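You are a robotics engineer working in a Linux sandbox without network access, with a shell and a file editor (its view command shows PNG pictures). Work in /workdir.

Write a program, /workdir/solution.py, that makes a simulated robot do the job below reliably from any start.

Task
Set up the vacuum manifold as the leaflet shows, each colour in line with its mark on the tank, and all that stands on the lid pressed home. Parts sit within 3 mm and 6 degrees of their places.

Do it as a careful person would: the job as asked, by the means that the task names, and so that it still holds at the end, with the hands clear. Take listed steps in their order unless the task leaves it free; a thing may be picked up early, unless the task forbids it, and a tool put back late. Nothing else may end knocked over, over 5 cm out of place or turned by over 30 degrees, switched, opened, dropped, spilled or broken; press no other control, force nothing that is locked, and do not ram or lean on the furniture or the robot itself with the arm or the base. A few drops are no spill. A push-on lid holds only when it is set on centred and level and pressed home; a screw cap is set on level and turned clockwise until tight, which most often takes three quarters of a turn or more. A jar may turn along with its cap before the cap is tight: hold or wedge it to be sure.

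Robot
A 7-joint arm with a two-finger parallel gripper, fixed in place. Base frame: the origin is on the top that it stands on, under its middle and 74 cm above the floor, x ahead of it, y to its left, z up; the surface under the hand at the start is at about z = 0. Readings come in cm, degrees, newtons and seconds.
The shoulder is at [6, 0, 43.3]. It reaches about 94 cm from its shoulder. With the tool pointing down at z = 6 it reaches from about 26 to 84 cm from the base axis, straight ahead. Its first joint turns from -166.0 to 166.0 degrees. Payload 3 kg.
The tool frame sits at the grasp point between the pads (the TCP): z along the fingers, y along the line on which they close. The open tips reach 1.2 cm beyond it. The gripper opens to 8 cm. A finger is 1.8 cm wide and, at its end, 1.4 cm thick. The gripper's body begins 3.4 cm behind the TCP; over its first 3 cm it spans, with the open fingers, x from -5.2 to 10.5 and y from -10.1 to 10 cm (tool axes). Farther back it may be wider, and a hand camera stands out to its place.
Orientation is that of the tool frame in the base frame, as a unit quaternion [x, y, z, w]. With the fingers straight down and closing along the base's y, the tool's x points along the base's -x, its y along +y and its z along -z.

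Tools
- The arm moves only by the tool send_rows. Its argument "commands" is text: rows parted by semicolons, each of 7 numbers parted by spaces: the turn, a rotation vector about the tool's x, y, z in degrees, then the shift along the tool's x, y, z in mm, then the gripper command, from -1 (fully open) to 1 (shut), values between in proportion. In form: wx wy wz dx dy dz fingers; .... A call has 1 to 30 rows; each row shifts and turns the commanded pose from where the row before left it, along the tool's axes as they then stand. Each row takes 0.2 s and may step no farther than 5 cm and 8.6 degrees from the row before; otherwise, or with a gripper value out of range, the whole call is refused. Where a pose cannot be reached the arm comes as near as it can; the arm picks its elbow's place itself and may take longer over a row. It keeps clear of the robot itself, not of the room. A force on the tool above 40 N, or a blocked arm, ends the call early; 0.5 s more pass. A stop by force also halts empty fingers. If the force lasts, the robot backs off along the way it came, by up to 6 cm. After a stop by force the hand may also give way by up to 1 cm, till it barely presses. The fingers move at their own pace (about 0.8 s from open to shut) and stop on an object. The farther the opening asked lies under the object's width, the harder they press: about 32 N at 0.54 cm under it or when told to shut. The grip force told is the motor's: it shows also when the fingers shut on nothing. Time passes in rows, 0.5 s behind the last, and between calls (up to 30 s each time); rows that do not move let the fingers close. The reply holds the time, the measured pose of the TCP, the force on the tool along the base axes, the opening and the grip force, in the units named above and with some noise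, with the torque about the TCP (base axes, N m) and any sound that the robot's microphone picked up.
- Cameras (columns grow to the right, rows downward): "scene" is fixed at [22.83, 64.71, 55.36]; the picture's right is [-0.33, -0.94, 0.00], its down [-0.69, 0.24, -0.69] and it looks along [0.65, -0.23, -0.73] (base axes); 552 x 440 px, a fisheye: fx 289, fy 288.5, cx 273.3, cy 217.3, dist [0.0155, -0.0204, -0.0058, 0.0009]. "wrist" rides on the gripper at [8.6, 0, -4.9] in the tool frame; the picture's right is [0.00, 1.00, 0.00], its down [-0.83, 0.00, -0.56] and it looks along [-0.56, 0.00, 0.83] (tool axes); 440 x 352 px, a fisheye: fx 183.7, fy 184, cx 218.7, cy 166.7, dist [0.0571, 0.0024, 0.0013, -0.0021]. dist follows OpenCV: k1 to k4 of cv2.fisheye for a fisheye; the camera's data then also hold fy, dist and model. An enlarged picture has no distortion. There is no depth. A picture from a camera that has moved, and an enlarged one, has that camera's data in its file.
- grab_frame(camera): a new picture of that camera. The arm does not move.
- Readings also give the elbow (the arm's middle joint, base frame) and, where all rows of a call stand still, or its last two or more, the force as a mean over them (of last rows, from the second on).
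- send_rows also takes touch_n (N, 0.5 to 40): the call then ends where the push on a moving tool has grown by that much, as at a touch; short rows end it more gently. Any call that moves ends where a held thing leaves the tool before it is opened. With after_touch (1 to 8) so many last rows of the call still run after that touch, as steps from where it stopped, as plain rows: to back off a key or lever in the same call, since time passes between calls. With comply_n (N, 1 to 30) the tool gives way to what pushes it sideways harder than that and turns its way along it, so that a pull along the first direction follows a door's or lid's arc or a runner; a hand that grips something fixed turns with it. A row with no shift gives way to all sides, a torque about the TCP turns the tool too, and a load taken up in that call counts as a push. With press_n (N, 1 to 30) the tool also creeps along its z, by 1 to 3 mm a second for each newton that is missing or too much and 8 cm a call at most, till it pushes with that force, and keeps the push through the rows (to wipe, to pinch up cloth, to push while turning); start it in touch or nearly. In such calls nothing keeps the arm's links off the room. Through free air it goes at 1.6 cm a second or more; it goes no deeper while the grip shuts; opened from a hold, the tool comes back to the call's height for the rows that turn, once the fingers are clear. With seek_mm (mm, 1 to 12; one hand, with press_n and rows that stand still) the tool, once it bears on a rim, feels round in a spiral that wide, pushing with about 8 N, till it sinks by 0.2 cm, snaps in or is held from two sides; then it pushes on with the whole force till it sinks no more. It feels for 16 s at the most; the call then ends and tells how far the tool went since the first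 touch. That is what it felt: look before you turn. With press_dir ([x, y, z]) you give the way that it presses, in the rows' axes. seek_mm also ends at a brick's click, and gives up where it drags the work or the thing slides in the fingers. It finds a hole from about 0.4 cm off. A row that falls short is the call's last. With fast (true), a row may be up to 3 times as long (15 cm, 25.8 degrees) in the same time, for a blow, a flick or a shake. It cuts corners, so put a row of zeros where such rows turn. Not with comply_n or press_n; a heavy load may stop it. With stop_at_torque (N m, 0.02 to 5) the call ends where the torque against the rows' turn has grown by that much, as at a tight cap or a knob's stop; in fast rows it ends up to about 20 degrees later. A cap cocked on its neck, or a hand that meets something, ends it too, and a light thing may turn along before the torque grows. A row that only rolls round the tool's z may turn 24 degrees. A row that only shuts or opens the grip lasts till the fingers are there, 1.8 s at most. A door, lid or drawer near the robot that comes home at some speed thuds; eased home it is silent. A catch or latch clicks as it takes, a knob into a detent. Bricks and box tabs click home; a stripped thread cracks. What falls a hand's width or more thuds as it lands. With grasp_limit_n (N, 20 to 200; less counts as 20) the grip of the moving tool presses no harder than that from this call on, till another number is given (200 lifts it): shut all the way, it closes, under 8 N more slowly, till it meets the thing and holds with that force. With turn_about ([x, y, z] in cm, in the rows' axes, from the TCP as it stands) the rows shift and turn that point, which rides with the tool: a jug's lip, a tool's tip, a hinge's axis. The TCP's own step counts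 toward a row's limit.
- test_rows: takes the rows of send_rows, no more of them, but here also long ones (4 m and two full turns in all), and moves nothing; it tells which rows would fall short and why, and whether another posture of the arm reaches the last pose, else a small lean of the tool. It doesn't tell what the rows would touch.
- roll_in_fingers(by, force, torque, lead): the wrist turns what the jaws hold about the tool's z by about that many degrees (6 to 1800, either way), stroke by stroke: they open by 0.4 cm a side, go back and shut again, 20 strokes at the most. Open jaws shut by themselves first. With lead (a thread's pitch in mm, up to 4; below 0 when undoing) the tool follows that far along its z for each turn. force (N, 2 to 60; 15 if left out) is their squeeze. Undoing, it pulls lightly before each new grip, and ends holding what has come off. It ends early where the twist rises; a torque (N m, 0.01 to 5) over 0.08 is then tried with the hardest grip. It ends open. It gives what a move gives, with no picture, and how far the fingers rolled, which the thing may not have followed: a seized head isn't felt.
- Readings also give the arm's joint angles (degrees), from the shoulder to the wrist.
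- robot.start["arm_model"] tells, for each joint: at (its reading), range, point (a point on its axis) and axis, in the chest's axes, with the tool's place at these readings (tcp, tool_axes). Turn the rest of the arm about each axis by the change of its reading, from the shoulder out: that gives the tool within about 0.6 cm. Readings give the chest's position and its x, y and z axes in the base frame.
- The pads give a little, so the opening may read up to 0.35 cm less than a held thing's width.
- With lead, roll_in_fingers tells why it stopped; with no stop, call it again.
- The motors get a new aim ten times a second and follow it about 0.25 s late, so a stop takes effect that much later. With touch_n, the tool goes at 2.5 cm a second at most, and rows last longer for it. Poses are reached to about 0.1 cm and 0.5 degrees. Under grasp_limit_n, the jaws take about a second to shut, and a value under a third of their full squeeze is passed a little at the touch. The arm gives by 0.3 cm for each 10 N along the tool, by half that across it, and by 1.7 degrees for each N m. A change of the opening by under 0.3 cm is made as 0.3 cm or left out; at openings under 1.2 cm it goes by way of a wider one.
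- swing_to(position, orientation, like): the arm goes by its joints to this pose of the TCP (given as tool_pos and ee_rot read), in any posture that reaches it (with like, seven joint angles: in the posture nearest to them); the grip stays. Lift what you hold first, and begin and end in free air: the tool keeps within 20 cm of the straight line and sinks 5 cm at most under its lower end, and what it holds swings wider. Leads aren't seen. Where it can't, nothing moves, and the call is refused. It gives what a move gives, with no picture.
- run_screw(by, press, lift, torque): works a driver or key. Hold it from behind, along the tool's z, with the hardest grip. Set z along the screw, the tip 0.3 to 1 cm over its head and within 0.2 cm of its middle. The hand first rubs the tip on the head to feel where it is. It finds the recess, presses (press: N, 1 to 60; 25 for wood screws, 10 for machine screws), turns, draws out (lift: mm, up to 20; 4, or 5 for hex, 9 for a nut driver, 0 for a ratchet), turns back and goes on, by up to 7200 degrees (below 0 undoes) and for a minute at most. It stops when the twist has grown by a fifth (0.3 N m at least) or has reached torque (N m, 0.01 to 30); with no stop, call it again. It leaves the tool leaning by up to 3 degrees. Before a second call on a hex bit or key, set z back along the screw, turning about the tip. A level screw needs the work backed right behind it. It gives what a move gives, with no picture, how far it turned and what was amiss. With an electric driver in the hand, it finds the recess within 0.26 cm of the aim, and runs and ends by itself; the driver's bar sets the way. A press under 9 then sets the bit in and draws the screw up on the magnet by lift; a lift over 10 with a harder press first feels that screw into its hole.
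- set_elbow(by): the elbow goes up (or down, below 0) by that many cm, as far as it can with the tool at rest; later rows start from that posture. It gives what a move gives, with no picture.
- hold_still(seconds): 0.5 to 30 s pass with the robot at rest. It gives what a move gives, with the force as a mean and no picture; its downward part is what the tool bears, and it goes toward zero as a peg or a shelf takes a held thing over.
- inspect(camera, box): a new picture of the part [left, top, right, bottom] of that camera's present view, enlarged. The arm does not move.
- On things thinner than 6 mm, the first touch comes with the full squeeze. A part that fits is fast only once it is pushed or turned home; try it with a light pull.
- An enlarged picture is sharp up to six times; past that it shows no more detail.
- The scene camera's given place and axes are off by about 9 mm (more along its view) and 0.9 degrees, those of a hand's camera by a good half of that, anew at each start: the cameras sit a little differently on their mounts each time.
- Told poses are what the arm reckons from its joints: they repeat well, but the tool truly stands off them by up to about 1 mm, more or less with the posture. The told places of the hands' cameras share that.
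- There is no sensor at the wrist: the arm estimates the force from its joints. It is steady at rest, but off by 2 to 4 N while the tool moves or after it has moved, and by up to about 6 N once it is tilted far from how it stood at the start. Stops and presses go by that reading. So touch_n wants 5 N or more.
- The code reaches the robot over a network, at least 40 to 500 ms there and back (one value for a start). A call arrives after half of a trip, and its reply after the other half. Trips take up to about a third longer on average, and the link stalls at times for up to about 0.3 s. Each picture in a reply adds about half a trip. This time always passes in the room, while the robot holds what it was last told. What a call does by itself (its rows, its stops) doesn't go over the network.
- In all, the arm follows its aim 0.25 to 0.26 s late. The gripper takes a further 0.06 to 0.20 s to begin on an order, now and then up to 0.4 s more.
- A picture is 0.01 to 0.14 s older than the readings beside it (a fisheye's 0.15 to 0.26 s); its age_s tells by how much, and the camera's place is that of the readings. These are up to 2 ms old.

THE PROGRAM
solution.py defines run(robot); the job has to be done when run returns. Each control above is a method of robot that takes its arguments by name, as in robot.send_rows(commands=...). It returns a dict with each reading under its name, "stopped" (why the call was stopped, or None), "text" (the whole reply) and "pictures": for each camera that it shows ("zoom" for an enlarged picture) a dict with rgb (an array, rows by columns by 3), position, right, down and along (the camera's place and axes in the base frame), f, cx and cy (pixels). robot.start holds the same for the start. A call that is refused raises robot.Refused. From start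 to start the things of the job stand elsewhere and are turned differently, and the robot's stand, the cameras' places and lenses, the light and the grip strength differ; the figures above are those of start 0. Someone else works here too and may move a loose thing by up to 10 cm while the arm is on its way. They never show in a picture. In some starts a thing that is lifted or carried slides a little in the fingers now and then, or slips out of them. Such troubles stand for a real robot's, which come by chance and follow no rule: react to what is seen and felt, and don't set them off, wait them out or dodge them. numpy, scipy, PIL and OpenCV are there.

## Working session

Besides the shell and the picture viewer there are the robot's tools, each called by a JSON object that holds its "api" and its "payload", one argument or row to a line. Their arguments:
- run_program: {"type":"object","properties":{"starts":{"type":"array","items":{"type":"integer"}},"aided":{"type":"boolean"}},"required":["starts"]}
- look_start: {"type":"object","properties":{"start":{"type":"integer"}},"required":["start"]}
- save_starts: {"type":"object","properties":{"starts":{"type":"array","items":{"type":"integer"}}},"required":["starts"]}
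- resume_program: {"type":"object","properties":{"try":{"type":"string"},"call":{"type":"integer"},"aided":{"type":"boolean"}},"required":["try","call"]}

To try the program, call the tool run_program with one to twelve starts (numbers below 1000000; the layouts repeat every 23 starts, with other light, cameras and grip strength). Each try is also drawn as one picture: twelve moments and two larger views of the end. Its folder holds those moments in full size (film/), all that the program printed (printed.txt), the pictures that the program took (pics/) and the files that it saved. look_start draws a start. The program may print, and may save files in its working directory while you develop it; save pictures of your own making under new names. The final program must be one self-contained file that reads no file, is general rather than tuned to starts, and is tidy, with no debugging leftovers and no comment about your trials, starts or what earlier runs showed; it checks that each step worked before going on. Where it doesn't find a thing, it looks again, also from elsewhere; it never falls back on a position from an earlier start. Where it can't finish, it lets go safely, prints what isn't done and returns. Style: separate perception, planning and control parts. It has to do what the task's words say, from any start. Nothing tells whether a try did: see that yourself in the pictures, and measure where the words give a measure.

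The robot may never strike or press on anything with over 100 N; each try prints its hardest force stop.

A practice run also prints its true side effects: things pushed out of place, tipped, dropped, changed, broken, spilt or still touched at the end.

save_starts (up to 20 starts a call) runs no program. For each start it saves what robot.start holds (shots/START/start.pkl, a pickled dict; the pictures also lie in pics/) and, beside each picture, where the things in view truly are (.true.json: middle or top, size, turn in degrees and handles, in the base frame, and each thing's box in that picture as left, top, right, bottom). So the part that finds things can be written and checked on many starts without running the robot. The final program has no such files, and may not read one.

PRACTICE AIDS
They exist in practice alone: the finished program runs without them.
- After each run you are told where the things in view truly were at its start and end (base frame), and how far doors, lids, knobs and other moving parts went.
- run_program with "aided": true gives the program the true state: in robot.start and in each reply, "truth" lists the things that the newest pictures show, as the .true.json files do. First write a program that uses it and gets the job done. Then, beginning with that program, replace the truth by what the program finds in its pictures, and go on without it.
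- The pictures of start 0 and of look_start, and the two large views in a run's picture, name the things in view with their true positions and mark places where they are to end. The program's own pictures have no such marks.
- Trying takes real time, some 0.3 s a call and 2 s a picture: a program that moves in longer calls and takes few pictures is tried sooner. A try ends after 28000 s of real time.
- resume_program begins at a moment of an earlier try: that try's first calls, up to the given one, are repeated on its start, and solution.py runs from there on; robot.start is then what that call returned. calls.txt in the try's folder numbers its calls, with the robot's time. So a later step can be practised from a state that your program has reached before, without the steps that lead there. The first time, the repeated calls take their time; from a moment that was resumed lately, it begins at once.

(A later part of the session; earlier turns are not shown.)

```bash
cd /workdir; cat src/d_plan.py src/e_control.py
```

```text
# ======================================================================================
# Planning
# ======================================================================================

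HIGHWAY = 27.0
EASY_RADII = (40.0, 64.0)
OPENING_TO_TAKE, OPENING_TO_LEAVE = 1.2, 0.55


def joints_for(hand):
    """The joint angles for a pose with the elbow straight above the reach, or None."""
    twists = np.radians(np.arange(JOINT_RANGES[6, 0], JOINT_RANGES[6, 1], 1.0))
    fingers = hand[:3, 2]
    offsets = np.outer(np.sin(twists), hand[:3, 1]) - np.outer(np.cos(twists), hand[:3, 0])
    x, y, z = (hand[:3, 3] - HAND_LENGTH * fingers - WRIST_OFFSET * offsets
               - [*SHOULDER, SHOULDER_HEIGHT]).T
    upper, lower = np.hypot(ARM_LENGTHS, ELBOW_OFFSET)
    kinks = np.arctan2(ELBOW_OFFSET, ARM_LENGTHS)
    bend = np.arccos(np.clip((x * x + y * y + z * z - upper ** 2 - lower ** 2)
                             / (2 * upper * lower), -1, 1))
    azimuth, elbow = np.arctan2(y, x), bend + kinks.sum()
    shoulder = (np.arctan2(np.hypot(x, y), z) - kinks[0]
                - np.arctan2(lower * np.sin(bend), upper + lower * np.cos(bend)))
    pitch = shoulder + elbow
    forearm = np.c_[np.sin(pitch) * np.cos(azimuth), np.sin(pitch) * np.sin(azimuth), np.cos(pitch)]
    across, hinge = np.c_[-np.sin(azimuth), np.cos(azimuth), 0 * x], np.cross(offsets, fingers)
    roll = np.arctan2((np.cross(across, hinge) * forearm).sum(1), (across * hinge).sum(1))
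    wrist = np.arctan2((forearm * offsets).sum(1), forearm @ fingers)
    joints = np.degrees(np.c_[azimuth, shoulder, 0 * x, elbow, roll, wrist, twists])
    square = np.diff(np.sign((forearm * hinge).sum(1)), append=np.nan)
    joints = joints[(np.abs(square) > 0)
                    & ((joints > JOINT_RANGES[:, 0]) & (joints < JOINT_RANGES[:, 1])).all(1)]
    return joints[np.abs(joints[:, 4]).argmin()] if len(joints) else None


def reachable(hand):
    return joints_for(hand) is not None


def hand_skin(opening, load=()):
    """Points on the surface of the hand and of its load's blocks, in the tool frame."""
    return np.concatenate([block.skin(1.0) for block in HAND_BODY]
                          + [block.skin(0.4) for block in finger_blocks(opening)]
                          + [block.skin(0.7) for block in load])


def clearance(points, obstacles):
    """The least distance of the points from the obstacles and the table, up to 2 cm."""
    points = np.asfortranarray(points)
    low, high = points.min(0), points.max(0)
    least = min(2.0, low[2])
    for block in obstacles:
        centre = block.pose[:3, 3]
        if np.linalg.norm(centre - np.clip(centre, low, high)) < np.linalg.norm(block.half) + least:
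            least = min(least, block.distance(points).min())
    return least


def route(start, goal):
    """Poses from a high pose to where the arm has room to turn, and from there to the goal."""
    stops = [to_polar(pose) for pose in (start, start, goal, goal)]
    if np.abs(stops[0] - stops[3])[[1, 3, 4]].max() < 15:
        stops[1:3] = [stops[0]] * 2
    else:
        for stop in stops[1:3]:
            stop[0] = np.clip(stop[0], *EASY_RADII)
    legs = []
    for first, second in itertools.pairwise(stops):
        count = int(np.ceil(np.linalg.norm((second - first) / [4, 3.5, 4, 8, 8]) - 0.01))
        legs.append([from_polar(*stop) for stop in np.linspace(first, second, count + 1)[1:]])
    return legs[0], (legs[1] + legs[2])[:-1] + [goal]


def straightened(poses):
    """The poses without those that lie on the straight way between their neighbours."""
    kept = poses[:1]
    for pose, after in itertools.pairwise(poses[1:]):
        part, whole = step_between(kept[-1], pose), step_between(kept[-1], after)
        share = np.clip(part @ whole / (whole @ whole + 1e-12), 0, 1)
        if np.linalg.norm(part - share * whole) > 0.01:
            kept.append(pose)
    return kept + poses[-1:]


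def way_up(hand, skin, obstacles, first_rise):
    """Poses up to the highway, sidestepping what hangs over the hand or what it holds."""
    start = raised(hand, first_rise)
    if not reachable(start):
        return None
    frontier = [(0, 0, (0, 0, 0, 0), [start], clearance(apply(start, skin), obstacles))]
    seen = set()
    moves = [(0, 0, 1, 0), (1, 0, 0, 0), (0, 1, 0, 0), (0, -1, 0, 0), (0, 0, 0, 1),
             (0, 0, 0, -1), (-1, 0, 0, 0)]
    radius, azimuth, z, twist, lean = to_polar(start)
    rest = invert(from_polar(radius, azimuth, z, twist, lean)) @ start
    while frontier and len(seen) < 400:
        _, sidesteps, cell, poses, room = heapq.heappop(frontier)
        if cell in seen:
            continue
        seen.add(cell)
        if any(cell):
            outward, sideways, up, turn = cell
            pose = from_polar(radius + 1.5 * outward, azimuth + 86 * sideways / radius,
                              min(z + 2 * up, HIGHWAY), twist + 8 * turn, lean) @ rest
            needed, room = min(0.7, room - 0.05), clearance(apply(pose, skin), obstacles)
            if room < max(needed, 0.1) or not reachable(pose):
                continue
            poses = poses + [pose]
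        if poses[-1][2, 3] > HIGHWAY - 0.01:
            return poses
        for move in moves:
            after, cost = tuple(np.add(cell, move)), sidesteps + 1 - move[2]
            heapq.heappush(frontier, (cost - 1.5 * after[2] + 1e-6 * len(seen), cost, after,
                                      poses, room))
    return None


def awkwardness(hand, heading, skin, obstacles):
    """The cost of a hand pose: askew, twisted or cramped. It is infinite where it can't be."""
    joints = joints_for(hand)
    room = 0 if joints is None else clearance(apply(hand, skin), obstacles)
    if room < 0.1:
        return np.inf
    folded = max(0.0, joints[3] - 162) + max(0.0, -10 - joints[5])
    return (0.05 * abs(wrapped(2 * heading)) + 0.02 * abs(joints[6]) + 0.05 * abs(joints[4])
            + folded + 60 * max(0.0, 0.7 - room))


# hand: the tool's pose in the thing's frame; way_in: from the highway down to the grasp;
# way_out: from the grasp up to the highway.
Grasp = namedtuple("Grasp", "hand way_in way_out")


class Planner:
    """Chooses grasps, and ways to and from them, that the arm reaches and that are free."""

    def __init__(self, bench):
        self.bench = bench

    def way_out(self, hand, opening):
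        """Poses from wherever the hand is up to the highway, with what it holds."""
        load = [block for thing in self.bench.held() for block in thing.blocks(thing.seat)]
        return (way_up(hand, hand_skin(opening, load), self.bench.blocks(), 1.0)
                or [at_height(hand, HIGHWAY)])

    def placing(self, thing, in_thing, target, keyed):
        """What it costs to bring a thing held so to the target, and the target's best turn."""
        skin = hand_skin(thing.kind.width + OPENING_TO_LEAVE)
        obstacles = self.bench.blocks(self.bench.family(thing))
        options = []
        for heading in ([heading_of(in_thing)] if keyed else range(0, 360, 15)):
            turned = target @ shift(yaw=heading - heading_of(in_thing))
            hand = turned @ in_thing
            if reachable(at_height(hand, HIGHWAY)):
                options.append((awkwardness(hand, heading, skin, obstacles), turned))
        return min(options, key=lambda option: option[0], default=(np.inf, None))

    @staticmethod
    def keyings(kind):
        """A thing that can be turned on its seat may, if need be, be set down askew."""
        return (True, False) if kind in POINTERS else (kind.keyed,)

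    def place(self, thing, target):
        """The target, turned so that the hand can bring the thing that it holds to it."""
        for keyed in self.keyings(thing.kind):
            cost, turned = self.placing(thing, invert(thing.seat), target, keyed)
            if cost < np.inf:
                return turned
        raise Stuck(f"the {thing.name} cannot be brought to its place")

    def holds(self, thing, target, keyed):
        """The tool's poses in the thing's frame that suit its place and the target, best first."""
        kind, skin = thing.kind, hand_skin(thing.kind.width + OPENING_TO_TAKE)
        others = self.bench.blocks(self.bench.family(thing))
        options = []
        for lean in range(-40, 29, 4):
            to_place = None
            for heading in range(0, 360, 180 if kind is CARRIER else 15):
                in_thing = hand_pose([0, 0, kind.grip + abs(lean) * kind.lean_rise], heading, lean)
                cost = abs(lean) + awkwardness(thing.pose @ in_thing, heading, skin, others)
                if cost < np.inf and (keyed or to_place is None):
                    to_place = self.placing(thing, in_thing, target, keyed)[0]
                if cost < np.inf and to_place < np.inf:
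                    options.append((cost + to_place, in_thing))
        return [in_thing for _, in_thing in sorted(options, key=lambda option: option[0])]

    def grasp(self, thing, target):
        """The most upright grasp that takes the thing from its place and to the target."""
        kind, others = thing.kind, self.bench.blocks(self.bench.family(thing))
        for keyed in self.keyings(kind):
            for in_thing in self.holds(thing, target, keyed)[:40]:
                hand = thing.pose @ in_thing
                way_in = way_up(hand, hand_skin(kind.width + OPENING_TO_TAKE),
                                others + thing.blocks(), kind.height - kind.grip + 2)
                way_out = way_in and way_up(
                    hand, hand_skin(kind.width, thing.blocks(invert(in_thing))), others,
                    thing.depth() + 0.8)
                if way_out:
                    return Grasp(in_thing, way_in[::-1] + [hand], way_out)
        raise Stuck(f"there is no free way to the {thing.name}")

    def upright(self, thing, height, opening, turn=0.0):
        """The hand on a seated thing's axis, in its frame, with room to turn by an angle."""
        def cost(heading):
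            return sum(awkwardness(thing.pose @ hand_pose([0, 0, height], end), end + askew,
                                   skin, others) for end in (heading, heading + turn))

        skin, askew = hand_skin(opening), yaw_of(thing.seat)
        others = self.bench.blocks(self.bench.family(thing))
        heading = min(np.arange(0, 360, 15) - turn / 2 - askew, key=cost)
        if cost(heading) == np.inf:
            raise Stuck(f"the hand has no room over the {thing.name}")
        return hand_pose([0, 0, height], heading)


def overhead(point, heading):
    """A pose on the highway with the camera over a point, turned to about that heading."""
    for turn in sorted(range(-180, 180, 20), key=abs):
        pose = hand_pose([*point[:2], HIGHWAY], heading + turn) @ shift(x=-CAMERA_OFFSET)
        if reachable(pose):
            return pose
    raise Trouble("the camera cannot be brought over the place")


# ======================================================================================
# Control
# ======================================================================================

class Arm:
    """Moves the tool and the fingers, and keeps their latest readings."""

    def __init__(self, robot):
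        self.robot = robot
        self.fingers = -1.0
        self.gripped = None
        self.snaps = 0
        self._note(robot.start)
        self.aim = self.pose

    def _note(self, reply):
        self.pose = shift(*reply["tool_pos"])
        self.pose[:3, :3] = Rotation.from_quat(reply["ee_rot"]).as_matrix()
        self.opening, self.joints = reply["opening"], reply["joint angles"]
        self.listen(reply)

    def listen(self, reply):
        """Counts the push fits that snap home, less those that pop out again."""
        for line in reply["text"].splitlines():
            if line.startswith("heard"):
                self.snaps += line.count("snap") - line.count("pop")

    def _send(self, steps, **options):
        """Runs steps of the tool; tells why they were stopped, if they were."""
        stopped = None
        for first in range(0, len(steps), 30):
            rows = [[*step[3:], *(10 * step[:3]), self.fingers] for step in steps[first:first + 30]]
            reply = self.robot.send_rows(
                commands=";".join(" ".join(f"{x:.4f}" for x in row) for row in rows), **options)
            self._note(reply)
            stopped = reply["stopped"]
            if stopped:
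                break
        if stopped or not steps[-1].any():
            self.aim = self.pose
        self._check_grip()
        return stopped

    def _check_grip(self):
        if self.gripped and self.opening < self.gripped - 0.45:
            self.gripped = None
            raise Dropped("it slipped out of the fingers")

    def follow(self, poses, stride=4.5, touch=None, rest=0, ease_in=False):
        """Goes through the poses, then rests for some rows. False if it touched on the way."""
        chain = [self.aim]
        for last, pose in itertools.pairwise(straightened([self.aim, *poses])):
            whole = step_between(last, pose)
            count = int(np.ceil(max(np.linalg.norm(whole[:3]) / stride,
                                    np.linalg.norm(whole[3:]) / 8.3, 1e-3)))
            shares = np.arange(1, count + 1) / count
            if ease_in and len(chain) == 1:
                shares = np.r_[0.15 / count, 0.45 / count, shares]
            chain += [last @ nudge(whole * share) for share in shares]
        steps, last = [step_between(*pair) for pair in itertools.pairwise(chain)], chain[-1]
        self.aim = last
        stopped = self._send(steps + [np.zeros(6)] * rest, **({"touch_n": touch} if touch else {}))
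        if stopped and not touch:
            raise Trouble(f"the arm was stopped: {stopped}")
        if not stopped and np.linalg.norm((last - self.pose)[:3, 3]) > 0.7:
            self.aim = self.pose
            raise Trouble("the arm fell short of its aim")
        return not stopped

    def travel(self, way, goals):
        """Goes up the way, high over the bench to the first goal, and on through the others."""
        to_room, onward = route(way[-1] if way else self.aim, goals[0])
        if way or to_room:
            self.follow(way + to_room)
        if abs(self.joints[2]) > 15:
            self._note(self.robot.set_elbow(by=30))
            self._check_grip()
        self.follow([*onward, *goals[1:]], rest=2)

    def set_fingers(self, opening):
        """Has the fingers go to an opening during the next move."""
        self.gripped = None
        self.fingers = float(np.clip(1 - opening / 4, -1, 1))

    def open_to(self, opening):
        self.set_fingers(opening)
        self._send([np.zeros(6)])

    def grip(self, width):
        """Shuts the fingers; True if they hold something of that width."""
        self.open_to(0)
        if -0.4 < self.opening - width < 0.25:
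            self.gripped = self.opening
        return self.gripped is not None

    def press(self, force, rows=8, **options):
        """Pushes straight down; the aim slants inward because the arm yields outward."""
        way = shift(yaw=to_polar(self.aim)[1])[:3, :3] @ [-0.22, 0, -1]
        self._send([np.zeros(6)] * rows, press_n=force,
                   press_dir=(way @ self.aim[:3, :3]).tolist(), **options)

    def press_home(self, snaps):
        """Presses ever harder till so many snaps have been counted, then eases off."""
        for force in (20, 26, 30):
            self.press(force, 6)
            if self.snaps >= snaps:
                break
        self.press(2, 5)


class Pilot:
    """Takes the hand from place to place by way of the highway."""

    def __init__(self, arm, planner):
        self.arm, self.planner = arm, planner

    def go_to(self, *goals):
        """Goes up from wherever the hand is, over to a high pose, and on through others."""
        low = self.arm.aim[2, 3] < HIGHWAY - 1
        self.arm.travel(self.planner.way_out(self.arm.aim, self.arm.opening) if low else [], goals)
```

```bash
cd /workdir; cat src/f_job.py; cat dev/hooks.py dev/x_turn.py dev/build.sh
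```

```text
# ======================================================================================
# Looking round: where to put the camera, and what its pictures say of the bench
# ======================================================================================

class Lookout:
    """Finds the things on the bench and keeps their places up to date."""

    def __init__(self, pilot, eye, bench):
        self.pilot, self.arm, self.eye, self.bench = pilot, pilot.arm, eye, bench

    def overviews(self, near):
        """Wide pictures from high up: first from over a place, then from elsewhere."""
        radius, azimuth = to_polar(near)[:2]
        for reach, turn in ((np.clip(radius, 46, 66), 0), (52, 25), (52, -25), (52, 60),
                            (52, -60), (52, 110), (52, -110)):
            if abs(azimuth + turn) < 120:
                self.pilot.go_to(from_polar(reach, azimuth + turn, 40, 0, -20))
                yield self.eye.wide()

    def candidates(self, thing, near, base=0.0):
        """Places where a flat thing seems to stand, each with an enlarged picture of it."""
        family = self.bench.family(thing.root())
        for picture in self.overviews(near):
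            hiding = self.bench.blocks(family)
            for pose, fit in self.eye.search(picture, thing.outline, thing.level, base, hiding,
                                             self.arm.pose[:2, 3], 48, 6):
                taken = [other.pose for other in self.bench.things
                         if other.holder is None and other.pose is not None and other not in family]
                if fit.support < 0.3 or any(np.linalg.norm((pose - other)[:2, 3]) < 7
                                            for other in taken):
                    continue
                closer = self.eye.zoom(thing.corners(pose))
                pose, fit = self.eye.fit([closer], thing.outline, pose, hiding + thing.blocks(pose),
                                         [2, 2, 0.3, 0.02, 0.02, 5], 0.6)
                if fit.support > 0.55:
                    yield pose, closer
        raise Stuck(f"the {thing.name} is nowhere to be seen")

    def survey(self):
        bench = self.bench
        self.arm.follow([at_height(self.arm.aim, 40)])
        for pose, _ in self.candidates(bench.tank, self.arm.aim):
            bench.tank.put(at_height(pose, 0))
            if self.study_tank():
                break
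        for thing in (bench.lid, bench.carrier):
            thing.put(at_height(next(self.candidates(thing, bench.tank.pose))[0], 0))
        plans = dict(TRAY_PLANS)
        for pose, closer in self.candidates(make_tray(), bench.tank.pose):
            self.read_tray(at_height(pose, 0), closer, plans)
            if not plans:
                break

    def study_tank(self):
        """Calibrates the camera on the tank's rim and reads which way round its marks run."""
        tank, pictures = self.bench.tank, []
        azimuth = to_polar(tank.pose)[1]
        lengthwise = azimuth + wrapped(2 * (yaw_of(tank.pose) - azimuth)) / 2
        for turn, back in ((0, 0), (-70, 5), (70, 5)):
            hand = hand_pose([*tank.pose[:2, 3], HIGHWAY], lengthwise + turn) @ shift(x=back)
            if reachable(hand):
                self.pilot.go_to(hand)
                pictures.append(self.eye.zoom(tank.corners()))
        if not self.eye.calibrate(pictures, tank):
            return False
        patch = np.array([[x, -4.0, MARK_HEIGHT + z] for x in (-0.6, 0, 0.6) for z in (-0.2, 0.2)])
        for pose, picture in itertools.product((tank.pose, tank.pose @ shift(yaw=180)), pictures):
            camera = self.eye.camera(picture)
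            if (invert(pose) @ camera)[1, 3] < -8 and all(
                    colour_shares(picture, camera, apply(pose @ shift(x), patch))[colour] > 0.4
                    for colour, x in STATIONS.items()):
                tank.put(pose)
                return True
        return False

    def read_colours(self, picture, kind, poses):
        """The colours of four parts that stand at the poses, and how plainly they show."""
        camera, shares = self.eye.camera(picture), []
        for pose in poses:
            x, y, _ = apply(invert(pose), camera[:3, 3])
            x, y = np.array([x, y]) * kind.width / 2 / np.hypot(x, y)
            band = [[x, y, z] for z in np.linspace(*COLOURED_BANDS[kind], 8)]
            shares.append(colour_shares(picture, camera, apply(pose, band)))
        totals = sorted((sum(share[colour] for share, colour in zip(shares, order)), order)
                        for order in itertools.permutations(HUES))
        return totals[-1][1], totals[-1][0] - totals[-2][0]

    def read_tray(self, pose, picture, plans):
        """Tells by its parts which tray this is and which way round, and notes them."""
        for name, turned in itertools.product(plans, (pose, pose @ shift(yaw=180))):
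            tray, parts, plainness = make_tray(), [], []
            tray.name = name
            tray.put(turned)
            for kind, seats in plans[name].items():
                colours = [None] * len(seats)
                if kind in COLOURED_BANDS:
                    colours, plain = self.read_colours(picture, kind, [turned @ s for s in seats])
                    plainness.append(plain)
                for seat, colour in zip(seats, colours):
                    parts.append(make_part(kind, colour))
                    parts[-1].holder, parts[-1].seat = tray, seat
            if min(plainness) < 0.5:
                continue
            self.bench.things += [tray, *parts]
            turned, fit = self.eye.fit([picture], self.bench.outline(tray), turned,
                                       self.bench.blocks(), [0.3, 0.3, 0.08, 0.01, 0.01, 1], 0.2)
            if fit.support > 0.55:
                tray.put(turned)
                del plans[name]
                return
            del self.bench.things[-1 - len(parts):]

    def find_again(self, thing):
        """Searches for something that has been moved, along with all that it bears."""
        bench, root = self.bench, thing.root()
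        mark = bench.lid if bench.lid.holder is root else root
        before = mark.pose
        pose, _ = next(self.candidates(mark, before, before[2, 3]))
        if mark.kind is None and abs(wrapped(yaw_of(pose) - yaw_of(before))) > 90:
            pose = pose @ shift(yaw=180)
        mark.seen_at(at_height(pose, before[2, 3]))

    def locate(self, thing, pictures, reach):
        """Notes where a large thing stands now; tells how far from where it was thought to be."""
        root = thing.root()
        root.put(at_height(root.pose, 0))
        spread = [1, 1, 0.08 if len(pictures) == 1 else 0.02, 0.01, 0.01, 3]
        pose, fit = self.eye.fit(pictures, self.bench.outline(thing), thing.pose,
                                 self.bench.blocks(), spread, reach)
        if fit.support < 0.42 or fit.count < 30:
            raise Lost(thing)
        moved = np.abs(thing.corners(pose) - thing.corners()).max()
        thing.seen_at(pose)
        return moved

    def locate_held(self, thing):
        """Notes how a thing sits between the fingers, if it has slid since it was gripped."""
        picture, pose = self.eye.zoom(thing.corners()), thing.pose
        if thing.kind is LID:
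            pose = self.eye.sweep(picture, thing.outline, pose, [], np.arange(-45, 45, 0.5))
        pose, fit = self.eye.fit([picture], thing.outline, pose, self.bench.blocks(),
                                 [0.05, 0.03, 0.2, 0.3, 1, 1], 0.35, self.arm.pose)
        sight = self.eye.camera(picture)[:3, 3] - thing.corners()
        slide = np.cross(thing.corners(pose) - thing.corners(), sight)
        slide = (np.linalg.norm(slide, axis=1) / np.linalg.norm(sight, axis=1)).max()
        if fit.support > 0.4 and (slide > 0.2 or thing.kind in (CARRIER, LID)):
            thing.put(pose, self.arm)

    def stands_right(self, thing, picture):
        """Whether the picture shows a thing on its seat, all the way down and level."""
        play, rise, lean = (0.3, 0.15, 1.2) if thing.kind is LID else (0.15, 0.45, 5.0)
        pose, fit = self.eye.fit([picture], thing.outline, thing.pose, self.bench.blocks(),
                                 [play, play, 0.3, 1.5, 1.5, 2], 0.4)
        off = step_between(thing.pose, pose)
        return (fit.support > 0.35 and np.hypot(*off[:2]) < 0.5 and off[2] < rise
                and np.hypot(*off[3:5]) < lean)

    def is_seated(self, thing):
        """Looks at a thing that has just been set down, and again from the front if in doubt."""
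        if self.stands_right(thing, self.eye.zoom(thing.corners())):
            return True
        tank = self.bench.tank.pose
        self.pilot.go_to(overhead(thing.pose[:3, 3] - 8 * tank[:3, 1], yaw_of(tank) - 90))
        return self.stands_right(thing, self.eye.zoom(thing.corners()))

    def read_turn(self, thing):
        """Notes from above which way the lever or the needle of a part on the lid points."""
        lid, pointer = self.bench.lid, POINTERS[thing.kind]
        self.pilot.go_to(overhead(thing.pose[:3, 3] - 2.5 * lid.pose[:3, 1],
                                  heading_of(self.arm.aim)))
        self.locate(lid, [self.eye.zoom_at(thing.pose[:3, 3], 6)], 0.3)
        picture, body = self.eye.zoom(thing.corners()), thing.blocks()[:1]
        pose = self.eye.sweep(picture, pointer, thing.pose, body, np.arange(0, 360, 1.5))
        pose, fit = self.eye.fit([picture], pointer, pose, body, [.02, .02, .02, .01, .01, 2], 0.05)
        if fit.support < 0.4:
            raise Trouble(f"it does not show which way the {thing.name} points")
        thing.seat = thing.seat @ shift(yaw=yaw_of(invert(thing.pose) @ pose))


# ======================================================================================
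# The job
# ======================================================================================

Step = namedtuple("Step", "thing holder seat")


def leaflet_steps(bench):
    """What goes where, in the leaflet's order."""
    tank, carrier, lid = bench.tank, bench.carrier, bench.lid
    steps = [Step(carrier, tank, shift(z=TANK_FLOOR))]
    steps += [Step(*bench.parts(VIAL, colour), carrier, shift(x, 0, CARRIER_FLOOR))
              for colour, x in STATIONS.items()]
    steps.append(Step(lid, tank, shift(z=TANK_RIM - LID.entry)))
    steps.append(Step(*bench.parts(GAUGE), lid, shift(z=SOCKET_TOP - GAUGE.entry)))
    steps += [Step(stopper, lid, shift(x, 0, PORT_TOP - STOPPER.entry))
              for stopper, x in zip(bench.parts(STOPPER), END_PORTS)]
    steps += [Step(*bench.parts(TAP, colour), lid, shift(x, 0, PORT_TOP - TAP.entry))
              for colour, x in STATIONS.items()]
    steps += [Step(*bench.parts(CARTRIDGE, colour), *bench.parts(TAP, colour),
                   shift(z=TAP.height - CARTRIDGE.entry)) for colour in STATIONS]
    return steps


class Job:
    """Takes each thing, puts it in its place and checks that it sits as it should."""

    def __init__(self, robot):
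        self.arm, self.bench = Arm(robot), Bench()
        self.eye, self.planner = Eye(robot, self.arm, self.bench), Planner(self.bench)
        self.pilot = Pilot(self.arm, self.planner)
        self.lookout = Lookout(self.pilot, self.eye, self.bench)
        self.way_back = []
        self.snaps_due = 0

    def take(self, thing, target):
        """Grips a thing so that it can be brought to the target, and lifts it."""
        arm, kind = self.arm, thing.kind
        grasp, planned = self.planner.grasp(thing, target), thing.pose
        high = sum(pose[2, 3] > grasp.way_in[-1][2, 3] + 5.5 for pose in grasp.way_in)
        arm.set_fingers(kind.width + OPENING_TO_TAKE)
        self.pilot.go_to(*grasp.way_in[:high])
        picture = self.eye.zoom_at(planned[:3, 3] + [0, 0, 2], 6)
        if self.lookout.locate(thing.landmark(), [picture], 0.6) > 1.0:
            raise Trouble(f"the {thing.name} has been moved")
        moved = thing.pose @ invert(planned)
        if not arm.follow([moved @ pose for pose in grasp.way_in[high - 1:]], 0.5, touch=8):
            raise Trouble(f"the hand touched something on its way to the {thing.name}")
        if not arm.grip(kind.width):
            arm.open_to(kind.width + OPENING_TO_TAKE)
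            raise Trouble(f"the fingers did not get hold of the {thing.name}")
        thing.put(thing.pose, arm)
        thing.seat[1, 3] = 0.0
        self.way_back = [moved @ pose for pose in grasp.way_out[::-1]] + [arm.pose]
        arm.follow(self.way_back[-2::-1], stride=3.0, ease_in=True)

    def bring(self, thing, holder, seat):
        """Brings the held thing over its seat; tells where the hand is once it is home."""
        def hand(rise):
            return raised(holder.pose @ seat, rise) @ invert(thing.seat)

        if holder is self.bench.tank:
            aside = shift(*(holder.pose[:3, 1] * -16))
            views = [aside @ at_height(hand(0), z) for z in (HIGHWAY, 21)]
            region = holder.corners()
        else:
            views = [at_height(hand(0), HIGHWAY), hand(thing.kind.entry + 1.2)]
            region = Block(raised(holder.pose @ seat, thing.kind.entry), [7, 7, 1]).corners()
        before = holder.pose
        self.pilot.go_to(views[0])
        pictures = [self.eye.zoom(region)]
        self.lookout.locate(holder.landmark(), pictures, 0.8)
        self.arm.follow([holder.pose @ invert(before) @ view for view in views], rest=2)
        pictures.append(self.eye.zoom(region))
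        self.lookout.locate(holder.landmark(), pictures, 0.25)
        if holder is self.bench.tank:
            self.arm.follow([at_height(hand(0), 21), hand(thing.kind.entry + 1.5)], rest=2)
        self.lookout.locate_held(thing)
        return hand(0)

    def lower(self, kind, home):
        """Lowers the held thing into its seat, feeling for it if need be; True if it went in."""
        def short():
            return self.arm.pose[2, 3] - home[2, 3]

        def sink():
            self.arm.follow([at_height(self.arm.aim, home[2, 3] - 0.05 * kind.push)],
                            stride=0.2 if kind.entry < 2 else 0.5, touch=kind.push)

        self.arm.follow([raised(home, kind.entry + 0.4)], stride=1.0, rest=1)
        self.arm.aim = raised(home, kind.entry + 0.4)
        sink()
        if short() > kind.slack:
            self.arm.press(kind.push + 3, seek_mm=4)
            if kind.slack < short() < kind.entry - 1:
                sink()
        return short() < 0.5

    def let_go(self, kind):
        self.arm.open_to(kind.width + OPENING_TO_LEAVE)
        self.arm.follow([raised(self.arm.aim, 7)], ease_in=True, rest=2)

    def put(self, thing, holder, seat):
        """Sets the held thing into a seat, presses it home if it is a push fit, and lets go."""
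        seat = invert(holder.pose) @ self.planner.place(thing, holder.pose @ seat)
        home = self.bring(thing, holder, seat)
        if not self.lower(thing.kind, home):
            self.arm.follow([at_height(self.arm.aim, home[2, 3] + thing.kind.entry + 1.5)], 1.0)
            raise Trouble(f"the {thing.name} did not go in")
        if thing.kind.snaps:
            self.arm.press_home(self.snaps_due)
        thing.holder, thing.seat = holder, seat
        self.let_go(thing.kind)

    def hover(self, thing, height, opening, turn=0.0):
        """Brings the upright hand over a part on the lid; tells its pose at that height."""
        in_thing = self.planner.upright(thing, height, opening, turn)
        self.arm.set_fingers(opening)
        self.pilot.go_to(at_height(thing.pose @ in_thing, HIGHWAY))
        self.lookout.locate(self.bench.lid, [self.eye.zoom_at(thing.pose[:3, 3], 7)], 0.8)
        hand = thing.pose @ in_thing
        self.arm.follow([at_height(hand, HIGHWAY), raised(hand, 2.5)], rest=1)
        return hand

    def press_on(self, thing):
        """Presses a part home with the tips of the shut fingers."""
        hand = self.hover(thing, thing.kind.height + FINGER_TIP, 0.0)
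        if not self.arm.follow([raised(hand, -0.5)], stride=0.3, touch=7):
            self.arm.press_home(self.snaps_due)
        self.arm.follow([raised(self.arm.aim, 5)], ease_in=True)

    def twist(self, thing, angle):
        """Turns a seated part about its axis, stroke by stroke, and presses it home again."""
        arm, kind, strokes = self.arm, thing.kind, int(np.ceil(abs(angle) / 36))
        opening = kind.width + OPENING_TO_LEAVE
        hand = self.hover(thing, kind.grip, opening, angle / strokes)
        for _ in range(strokes):
            if not arm.follow([hand], stride=0.5, touch=8):
                raise Trouble(f"the hand touched something on its way to the {thing.name}")
            try:
                if not arm.grip(kind.width):
                    raise Trouble(f"the fingers did not get hold of the {thing.name}")
                arm.follow([arm.aim @ shift(yaw=-angle / strokes)], rest=2)
                arm.press_home(self.snaps_due)
            finally:
                arm.open_to(opening)
        thing.seat = thing.seat @ shift(yaw=angle)
        arm.follow([raised(arm.aim, 5)], ease_in=True)

    def settle(self, thing, seat):
        """Sees to it that a seated part points the right way and is fast."""
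        for _ in range(4 * (thing.kind in POINTERS)):
            self.lookout.read_turn(thing)
            angle = wrapped(yaw_of(seat) - yaw_of(thing.seat))
            if abs(angle) < 3:
                break
            self.twist(thing, angle)
        if self.arm.snaps < self.snaps_due:
            self.press_on(thing)
        if self.arm.snaps < self.snaps_due:
            raise Trouble(f"the {thing.name} has not snapped home")

    def carry_out(self, thing, holder, seat):
        """Does one step of the leaflet, and goes on from where it stands after each trouble."""
        self.snaps_due = self.arm.snaps + thing.kind.snaps
        seated, lost = False, None
        for _ in range(6):
            try:
                if lost:
                    self.lookout.find_again(lost)
                    lost = None
                if not seated:
                    if thing.holder is not self.arm:
                        self.take(thing, holder.pose @ seat)
                    self.put(thing, holder, seat)
                    seated = self.lookout.is_seated(thing) or thing.kind is not LID
                if seated:
                    return self.settle(thing, seat)
            except Dropped:
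                raise
            except Trouble as trouble:
                print(f"Trying again: {trouble}.")
                lost = trouble.thing if isinstance(trouble, Lost) else lost
        raise Stuck(f"the {thing.name} could not be put in its place")

    def withdraw(self):
        """Takes back to its first place whatever the hand still holds, and clears the work."""
        for thing in self.bench.held():
            self.pilot.go_to(self.way_back[0])
            self.arm.follow(self.way_back, stride=0.5, touch=8)
            thing.put(thing.pose)
            self.arm.open_to(thing.kind.width + OPENING_TO_LEAVE)
        self.pilot.go_to(at_height(self.arm.aim, 34))

    def run(self):
        self.lookout.survey()
        for step in leaflet_steps(self.bench):
            self.carry_out(*step)
        self.withdraw()


def run(robot):
    try:
        Job(robot).run()
    except (Stuck, Trouble) as problem:
        print("Not done:", problem)


# ---------------------------------------------------------------- DEV HOOKS
import pickle, time, traceback, builtins, sys
np.set_printoptions(precision=2, suppress=True, linewidth=220)
DEV = dict(log=[], n=0, truth=None, job=None, t0=time.process_time(), w0=time.time(), txt=[], F=None, events=[])


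def _say(*a):
    DEV["txt"].append("[%d %.0f] " % (DEV["n"], DEV.get("t", 0)) + " ".join(str(x) for x in a))


def print(*a):
    _say("PRINT", *a); DEV["events"].append("%d %s" % (DEV["n"], " ".join(str(x) for x in a)[:160]))


def event(*a):
    _say("EVENT", *a); DEV["events"].append("%d %s" % (DEV["n"], " ".join(str(x) for x in a)[:160]))


class Spy:
    def __init__(s, robot):
        s.r = robot; s.start = robot.start; s.Refused = robot.Refused

    def __getattr__(s, name):
        f = getattr(s.r, name)

        def call(**kw):
            r = f(**kw); DEV["n"] += 1; DEV["t"] = r.get("time_s", DEV.get("t", 0)); DEV["F"] = r.get("wrist_force", DEV["F"])
            if r.get("truth"): DEV["truth"] = r["truth"]
            extra = [l for l in r["text"].split("\n") if l and l.split(":")[0] not in (
                "time_s", "tool_pos", "ee_rot", "wrist_force", "torque", "opening", "finger_force", "joint angles", "elbow",
                "chest position", "chest axes", "stops so far")]
            if name == "send_rows":
                extra = [l.split("; the commanded")[0][:200] for l in extra if not (l.startswith("ran") or "mean" in l or l.startswith("joints allow"))]
                extra = [l.replace("the force on the tool changed by as much as was asked", "TOUCH") for l in extra]
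                if extra or "press_n" in kw: _say("      ~", kw.get("press_n", ""), extra, r["tool_pos"], "F", r["wrist_force"], "op", r["opening"])
                for l in extra:
                    if "limit" in l or "pop" in l or "thud" in l or "left" in l or "reach" in l or "blocked" in l: event(l[:70], r["joint angles"])
            elif "heard" in r["text"]: event(name, [l for l in extra if "heard" in l])
            return r
        return call


def wrap(cls, name):
    old = getattr(cls, name)
    def deco(f):
        setattr(cls, name, lambda self, *a, **k: f(old, self, *a, **k))
    return deco


def keep(tag, pictures, eye, outline, pose0, pose, blocks, sup, name="", **more):
    p = pictures[-1]
    pack = lambda bl: [(b.pose, b.half, b.rounding, b.clear) for b in bl]
    DEV["log"].append(dict(tag="%d %s" % (DEV["n"], tag), pic=p.data, mount=eye.mount, outline=outline.rows, tubes=outline.tubes, pose0=pose0, pose=pose,
                           blocks=pack(blocks + p.riders), nriders=len(p.riders), hand=eye.arm.pose, sup=sup, truth=DEV["truth"], name=name, **more))


@wrap(Eye, "fit")
def _(old, self, pictures, outline, pose, blocks, spread, reach, pivot=None):
    new, f = old(self, pictures, outline, pose, blocks, spread, reach, pivot)
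    if "dist" not in pictures[-1].data:
        who = sys._getframe(2); th = who.f_locals.get("thing"); tag = "%s %s" % (who.f_code.co_name, th.name if th else "")
        _say("   fit", tag, "sup %.2f n %d" % (f.support, f.count), f.values)
        keep(tag, pictures, self, outline, pose, new, blocks, f.support, th.name if th else "", spread=spread, reach=reach, pivot=pivot)
    return new, f


@wrap(Eye, "calibrate")
def _(old, self, pictures, tank):
    ok = old(self, pictures, tank)
    _say("calibrate", ok, step_between(np.eye(4), self.mount), tank.pose[:3, 3], yaw_of(tank.pose))
    if not ok: event("calibration failed")
    return ok


@wrap(Planner, "grasp")
def _(old, self, thing, *a, **k):
    g = old(self, thing, *a, **k)
    _say("GRASP", thing.name, to_polar(thing.pose @ g.hand), "ways", len(g.way_in), len(g.way_out))
    return g


CENTRES = dict(carrier=(0, 0, 3.2), vial=(0, 0, 2.9), lid=(0, 0, 1.9), gauge=(0, 0, 1.85), stopper=(0, 0, 1.25), tap=(0, -.3, 1.9), cartridge=(0, 0, 3.3))


def true_of(thing, far=3):
    T = DEV["truth"]
    if not T: return None
    T = T["things"] if isinstance(T, dict) else T
    me = apply(thing.pose, CENTRES[thing.kind.name])
    c = [t for t in T if thing.name in t["name"] and np.linalg.norm(me - t["centre"]) < far]
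    return min(c, key=lambda t: np.linalg.norm(me - t["centre"])) if c else None


def report(thing, tag):
    t = true_of(thing)
    if t:
        d = (np.array(t["centre"]) - apply(thing.pose, CENTRES[thing.kind.name])) @ DEV["job"].arm.pose[:3, :3]
        dy = wrapped(t["yaw"] - yaw_of(thing.pose))
        bad = np.abs(d).max() > 0.25 or abs(t["tilt"] - tilt_of(thing.pose)) > 2 or (thing.kind.keyed and abs(dy) > 2.5)
        (event if bad else _say)("   TRUE", tag, thing.name, d, "yaw %.1f tilt %s/%.1f" % (dy, t["tilt"], tilt_of(thing.pose)))


@wrap(Lookout, "locate_held")
def _(old, self, thing, *a):
    seat = thing.seat.copy()
    r = old(self, thing, *a)
    new = thing.seat; thing.seat = seat; report(thing, "held"); thing.seat = new
    if not np.allclose(new, seat):
        report(thing, "held-after"); d = step_between(seat, new)
        if np.abs(d[:3]).max() > .2 or thing.kind not in (LID, CARRIER): event("slid", thing.name, d)
    return r


@wrap(Lookout, "stands_right")
def _(old, self, thing, *a):
    r = old(self, thing, *a); report(thing, "seated")
    if not r: event("not right", thing.name, DEV["txt"][-2 if DEV["truth"] else -1].split("sup")[-1])
    return r


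@wrap(Lookout, "read_turn")
def _(old, self, thing):
    old(self, thing); _say("TURN", thing.name, "%.1f" % yaw_of(thing.seat)); report(thing, "turn")


@wrap(Job, "lower")
def _(old, self, kind, home):
    _say("   lower", kind.name, "home", home[:3, 3]); n = DEV["n"]
    r = old(self, kind, home)
    _say("   LOWERED", kind.name, r, (self.arm.pose - home)[:3, 3], DEV["F"])
    if DEV["n"] - n > 2: event("sought", kind.name, r, (self.arm.pose - home)[:3, 3])
    return r


for _n in ("twist", "press_on"):
    @wrap(Job, _n)
    def _(old, self, thing, *a, _n=_n):
        event(_n, thing.name, *["%.1f" % x for x in a]); return old(self, thing, *a)


@wrap(Job, "__init__")
def _(old, self, robot):
    old(self, robot); DEV["job"] = self


_run = run


def run(robot):
    try:
        _run(Spy(robot))
    except Exception:
        _say(traceback.format_exc()); DEV["events"].append(traceback.format_exc()[-600:])
    for t in DEV["job"].bench.things:
        if t.holder is None and t.pose is not None: _say("END", t.name, t.pose[:3, 3], "%.1f" % yaw_of(t.pose))
    pickle.dump(DEV["log"], open("log.pkl", "wb"))
    _say("cpu %.0f wall %.0f snaps %d" % (time.process_time() - DEV["t0"], time.time() - DEV["w0"], DEV["job"].arm.snaps))
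    open("log.txt", "w").write("\n".join(DEV["txt"]) + "\n"); open("events.txt", "w").write("\n".join(DEV["events"]) + "\n")
    builtins.print("snaps", DEV["job"].arm.snaps, "events", len(DEV["events"]))


_rng = np.random.default_rng(5)
@wrap(Planner, "place")
def _(old, self, thing, target):
    r = old(self, thing, target)
    if thing.kind in POINTERS:
        for _ in range(10):
            a = _rng.uniform(-25, 25) if _rng.random() < 0.7 else _rng.choice([180, 165, 195, 90, -90])
            c, t = self.placing(thing, invert(thing.seat), target @ shift(yaw=a), True)
            if c < 40:
                event("askew", thing.name, "%.1f" % a); return t
    return r
#!/bin/bash
cd /workdir; cat src/a_base.py src/b_models.py src/c_percept.py src/d_plan.py src/e_control.py src/f_job.py > solution.py
if [ "$1" != final ]; then cat dev/hooks.py >> solution.py; [ -n "$1" ] && cat "$1" >> solution.py; fi
python3 -m pyflakes solution.py 2>/dev/null; python3 -c "import ast;ast.parse(open('solution.py').read())"; wc -l solution.py
```

```bash
cd /workdir; ls; ls runs* 2>/dev/null | head -50; cat dev/t_ptr.py dev/v2.py dev/v3.py dev/view.py dev/show.sh dev/an4.py
```

```text
dev
pics
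runs
shots
solution.py
src
src_old
start0
v
003_start3
004_start3
005_start2
006_start1
007_start3
008_start1
009_start1
009_start8
010_start0
010_start1
010_start10
010_start11
010_start12
010_start2
010_start3
010_start4
010_start5
010_start6
010_start7
010_start9
011_start9
012_start9
013_start9
014_start13
014_start14
014_start5
014_start8
import sys,time; sys.argv=sys.argv[:1]
exec(open('/workdir/dev/view.py').read().split("if __name__")[0])
def ortho(P):
    P=P.copy(); P[:3,:3]=Rotation.from_matrix(P[:3,:3]).as_matrix(); return P
for s in (0,1,2,3,4,5,6,7,9,10,11,12):
    L=load('010_start%d'%s); out=[]
    for name,kind in (('gauge',GAUGE),('red tap',TAP),('blue tap',TAP)):
        l=[l for l in L if 'offset %s'%name in l['tag']]
        if not l: continue
        l=l[0]; p,o,bl,e=unpack(l); P=ortho(l['pose']); body=make_part(kind,'red').blocks(P)[:1]; t=time.time()
        q=e.sweep(p,POINTERS[kind],P,body,np.arange(0,360,1.5)); q2,f=e.fit([p],POINTERS[kind],q,body,[.02,.02,.02,.01,.01,2],0.05)
        out.append('%s %.1f %.1f sup %.2f'%(name,yaw_of(invert(P)@q),yaw_of(invert(P)@q2),f.support))
    l=[l for l in L if 'offset lid' in l['tag']][0]; p,o,bl,e=unpack(l); P=at_height(ortho(l['pose0']),8.0); M=P@invert(l['pose0'])
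    q,f=e.fit([p],o,P,[b.placed(M) for b in bl],[.3,.3,.3,1.5,1.5,2],.4)
    print(s,out,'lid',step_between(P,q),'%.2f'%f.support,'t %.2f'%(time.time()-t))
import sys; A=sys.argv[1:]; sys.argv=sys.argv[:1]
exec(open('/workdir/dev/view.py').read().split("if __name__")[0])
ims=[];lab=[]
for run in A[0].split(','):
    L=load(run)
    for tag in A[1].split(','):
      for i,l in enumerate(L):
        if tag in l['tag']:
            ims.append(draw(*unpack(l),l['pose'],l['pose0'],gain=float(A[4]) if len(A)>4 else 1)); lab.append('%s %d %s %.2f'%(run[4:],i,l['tag'],l['sup']))
mont(ims,int(A[2]),int(A[3]),labels=lab)
import sys; A=sys.argv[1:]; sys.argv=sys.argv[:1]
exec(open('/workdir/dev/view.py').read().split("if __name__")[0])
ims=[];lab=[]
for spec in A[0].split():
    run,calls=spec.split(':'); L=load(run)
    for c in calls.split(','):
      for i,l in enumerate(L):
        if l['tag'].startswith(c.replace('_',' ')+' ') or l['tag']==c.replace('_',' '):
            ims.append(draw(*unpack(l),l['pose'],l['pose0'],gain=float(A[3]) if len(A)>3 else 1)); lab.append('%s %d %s %.2f'%(run[4:],i,l['tag'],l['sup']))
mont(ims,int(A[1]),int(A[2]),labels=lab)
import sys,pickle,glob; sys.path.insert(0,'/workdir/dev')
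exec(''.join(open(f'/workdir/src/{n}.py').read() for n in ('a_base','b_models','c_percept','d_plan')))
from mont import mont,load
np.set_printoptions(precision=2,suppress=True,linewidth=200)
def unpack(l):
    p=Picture(l['pic']); o=Outline(); o.rows=l['outline']; o.tubes=l['tubes']; bl=[Block(*b) for b in l['blocks']]
    e=Eye.__new__(Eye); e.mount=l['mount']; return p,o,bl,e
def draw(p,o,bl,e,pose,pose0=None,scale=2,gain=1.0):
    im=cv2.resize(np.clip(p.data['rgb']*gain,0,255).astype(np.uint8),None,fx=scale,fy=scale,interpolation=cv2.INTER_CUBIC)
    ic=invert(e.camera(p))@pose; ed=find_edges(p,o,[b.placed(invert(pose if pose0 is None else pose0)) for b in bl],ic,3.0)
    if len(ed.points):
        u=p.project(apply(ic,ed.points)); miss=((u-ed.pixels)*ed.normals).sum(1)
        for q,m,f in zip(u,miss,ed.strength>1):
            c=(0,255,255) if f and abs(m)<0.9+p.data['f']/700 else (255,0,255)
            cv2.circle(im,(int(((q[0]+.5)*scale-.5)*16),int(((q[1]+.5)*scale-.5)*16)),24,c,-1,cv2.LINE_AA,4)
    return im
if __name__=='__main__':
    L=load(sys.argv[1])
    if len(sys.argv)<3:
        for i,l in enumerate(L): print(i,l['tag'],'%.2f'%l['sup'],end=' | ')
    else:
        idx=eval(sys.argv[2]) if sys.argv[2][0] in '[r' else [i for i,l in enumerate(L) if sys.argv[2][1:] in l['tag']]
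        ims=[draw(*unpack(L[i]),L[i]['pose'],L[i]['pose0']) for i in idx]
        mont(ims,int(sys.argv[3]),int(sys.argv[4]),labels=['%d %s %.2f'%(i,L[i]['tag'],L[i]['sup']) for i in idx])
#!/bin/bash
f=/workdir/runs/$1/log.txt; [ -f $f ] || f=/workdir/runs/$1/printed.txt
awk -v a=$2 -v b=$3 '{n=$1; gsub(/\[/,"",n); if ($0 ~ /^\[/) cur=n+0; if (cur>=a && cur<=b) print}' $f | sed "s/'stops so far: [0-9]*, the hardest at [0-9]* N',* *//; s/; the commanded pose.*'\]/]/" | grep -v "send_rows \[\]" | cut -c1-${4:-175}
import sys; A=sys.argv[1:]; sys.argv=sys.argv[:1]
exec(open('/workdir/dev/view.py').read().split("if __name__")[0])
def ortho(P):
    P=P.copy(); P[:3,:3]=Rotation.from_matrix(P[:3,:3]).as_matrix(); return P
def TT(l):
    T=l['truth']; return T['things'] if isinstance(T,dict) else T
CEN=dict(gauge=(0,0,1.85),stopper=(0,0,1.25),tap=(0,-.3,1.9),cartridge=(0,0,3.3))
rows=[]
for s in eval(A[0]):
    L=load('010_start%d'%s); items=[]
    for i,l in enumerate(L):
        if 'locate_held' in l['tag'] and l['name'].split()[-1] in CEN and 'locate lid' in L[i-1]['tag'] and 'locate lid' in L[i-2]['tag']:
            if abs(np.linalg.det(L[i-2]['pose0'][:3,:3])-1)<0.01 and L[i-1]['sup']>0.45: items.append(i)
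    yaw=np.median([wrapped(yaw_of(L[i-2]['pose']),yaw_of(L[items[0]-2]['pose'])) for i in items])
    # true lid position from the seated parts
    est=[]
    for l in L[items[-1]-2:items[-1]+1]:
      for t in TT(l):
        n=t['name'].split()
        if n[-1]=='tap' and abs(t['centre'][2]-11.7)<.15: est.append(np.array(t['centre'][:2])-apply(shift(yaw=yaw),[STATIONS[n[0]],0,0])[:2]-apply(shift(yaw=t['yaw']),[0,-.3,0])[:2])
        if n[-1] in('lid','gauge') and t['centre'][2]>9: est.append(np.array(t['centre'][:2]))
    lid=shift(*np.mean(est,0),8.0,yaw); ns=0
    for i in items:
        h=L[i]; kind=h['name'].split()[-1]; hi,lo=L[i-2],L[i-1]
        yaw=yaw_of(hi['pose']); est=[]
        for t in TT(hi):
            n=t['name'].split(); q=np.array(t['centre'])
            if np.linalg.norm(q[:2]-lid[:2,3])>11 or abs(apply(invert(lid),q)[1])>1: continue
            if n[-1]=='tap' and abs(q[2]-11.7)<.15: est.append(q[:2]-apply(shift(yaw=yaw),[STATIONS[n[0]],0,0])[:2]-apply(shift(yaw=t['yaw']),[0,-.3,0])[:2])
            if n[-1] in('lid','gauge') and 9<q[2]<13: est.append(q[:2])
            if n[-1]=='stopper' and abs(q[2]-11.1)<.15: est.append(q[:2]-apply(shift(yaw=yaw),[10*np.sign(apply(invert(lid),q)[0]),0,0])[:2])
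        lid=shift(*np.mean(est,0),8.0,yaw)
        me=apply(ortho(h['pose0']),CEN[kind])
        x=apply(invert(lid),me)[0]; x=min([0,-10,10,*STATIONS.values()],key=lambda q:abs(q-x))
        mouth=[x,0,dict(gauge=3.8,cartridge=5.7).get(kind,2.7)]
        c=[t for t in TT(h) if kind in t['name'] and np.linalg.norm(me-t['centre'])<0.8]
        he=(np.array(c[0]['centre'])-me) if c else np.zeros(3)
        if kind=='tap' and c: he=he-(apply(shift(yaw=c[0]['yaw']),[0,-.3,0])-apply(shift(yaw=yaw_of(h['pose0'])),[0,-.3,0]))
        def pic(l):
            p,o,bl,e=unpack(l); bl=[Block(ortho(b.pose),b.half,b.rounding,b.clear) for b in bl]; return p,o,bl,e
        p1,o,b1,e=pic(hi); p2,o2,b2,_=pic(lo)
        P0=at_height(ortho(lo['pose0']),8.0)
        M=P0@invert(ortho(hi['pose0'])); 
        # blocks near the lid follow it, the others stay
        def follow(bl,P): 
            M=P0@invert(ortho(P)); return [b.placed(M) if apply(invert(lid),b.pose[:3,3])[2]<mouth[2]+1.0 else b for b in bl]
        p1.riders=follow(b1,hi['pose0']); p2.riders=follow(b2,lo['pose0'])
        f=lambda ps,sz,P=P0: e.fit(ps,o2,P,[],[1,1,sz,.01,.01,3],0.25)[0]
        H=f([p1],.08)
        V=[f([p2],.08),f([p2],.02),f([p2],.002),H,f([p1],.002),f([p1,p2],.08),f([p1,p2],.02),f([p2],.005,H)]
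        R=h['hand'][:3,:3]
        rows.append(np.r_[s,x,len(kind),bool(c),np.concatenate([(apply(lid,mouth)-apply(P,mouth)-he)@R for P in V])])
np.save('/tmp/an4_%s.npy'%A[1],np.array(rows))
```

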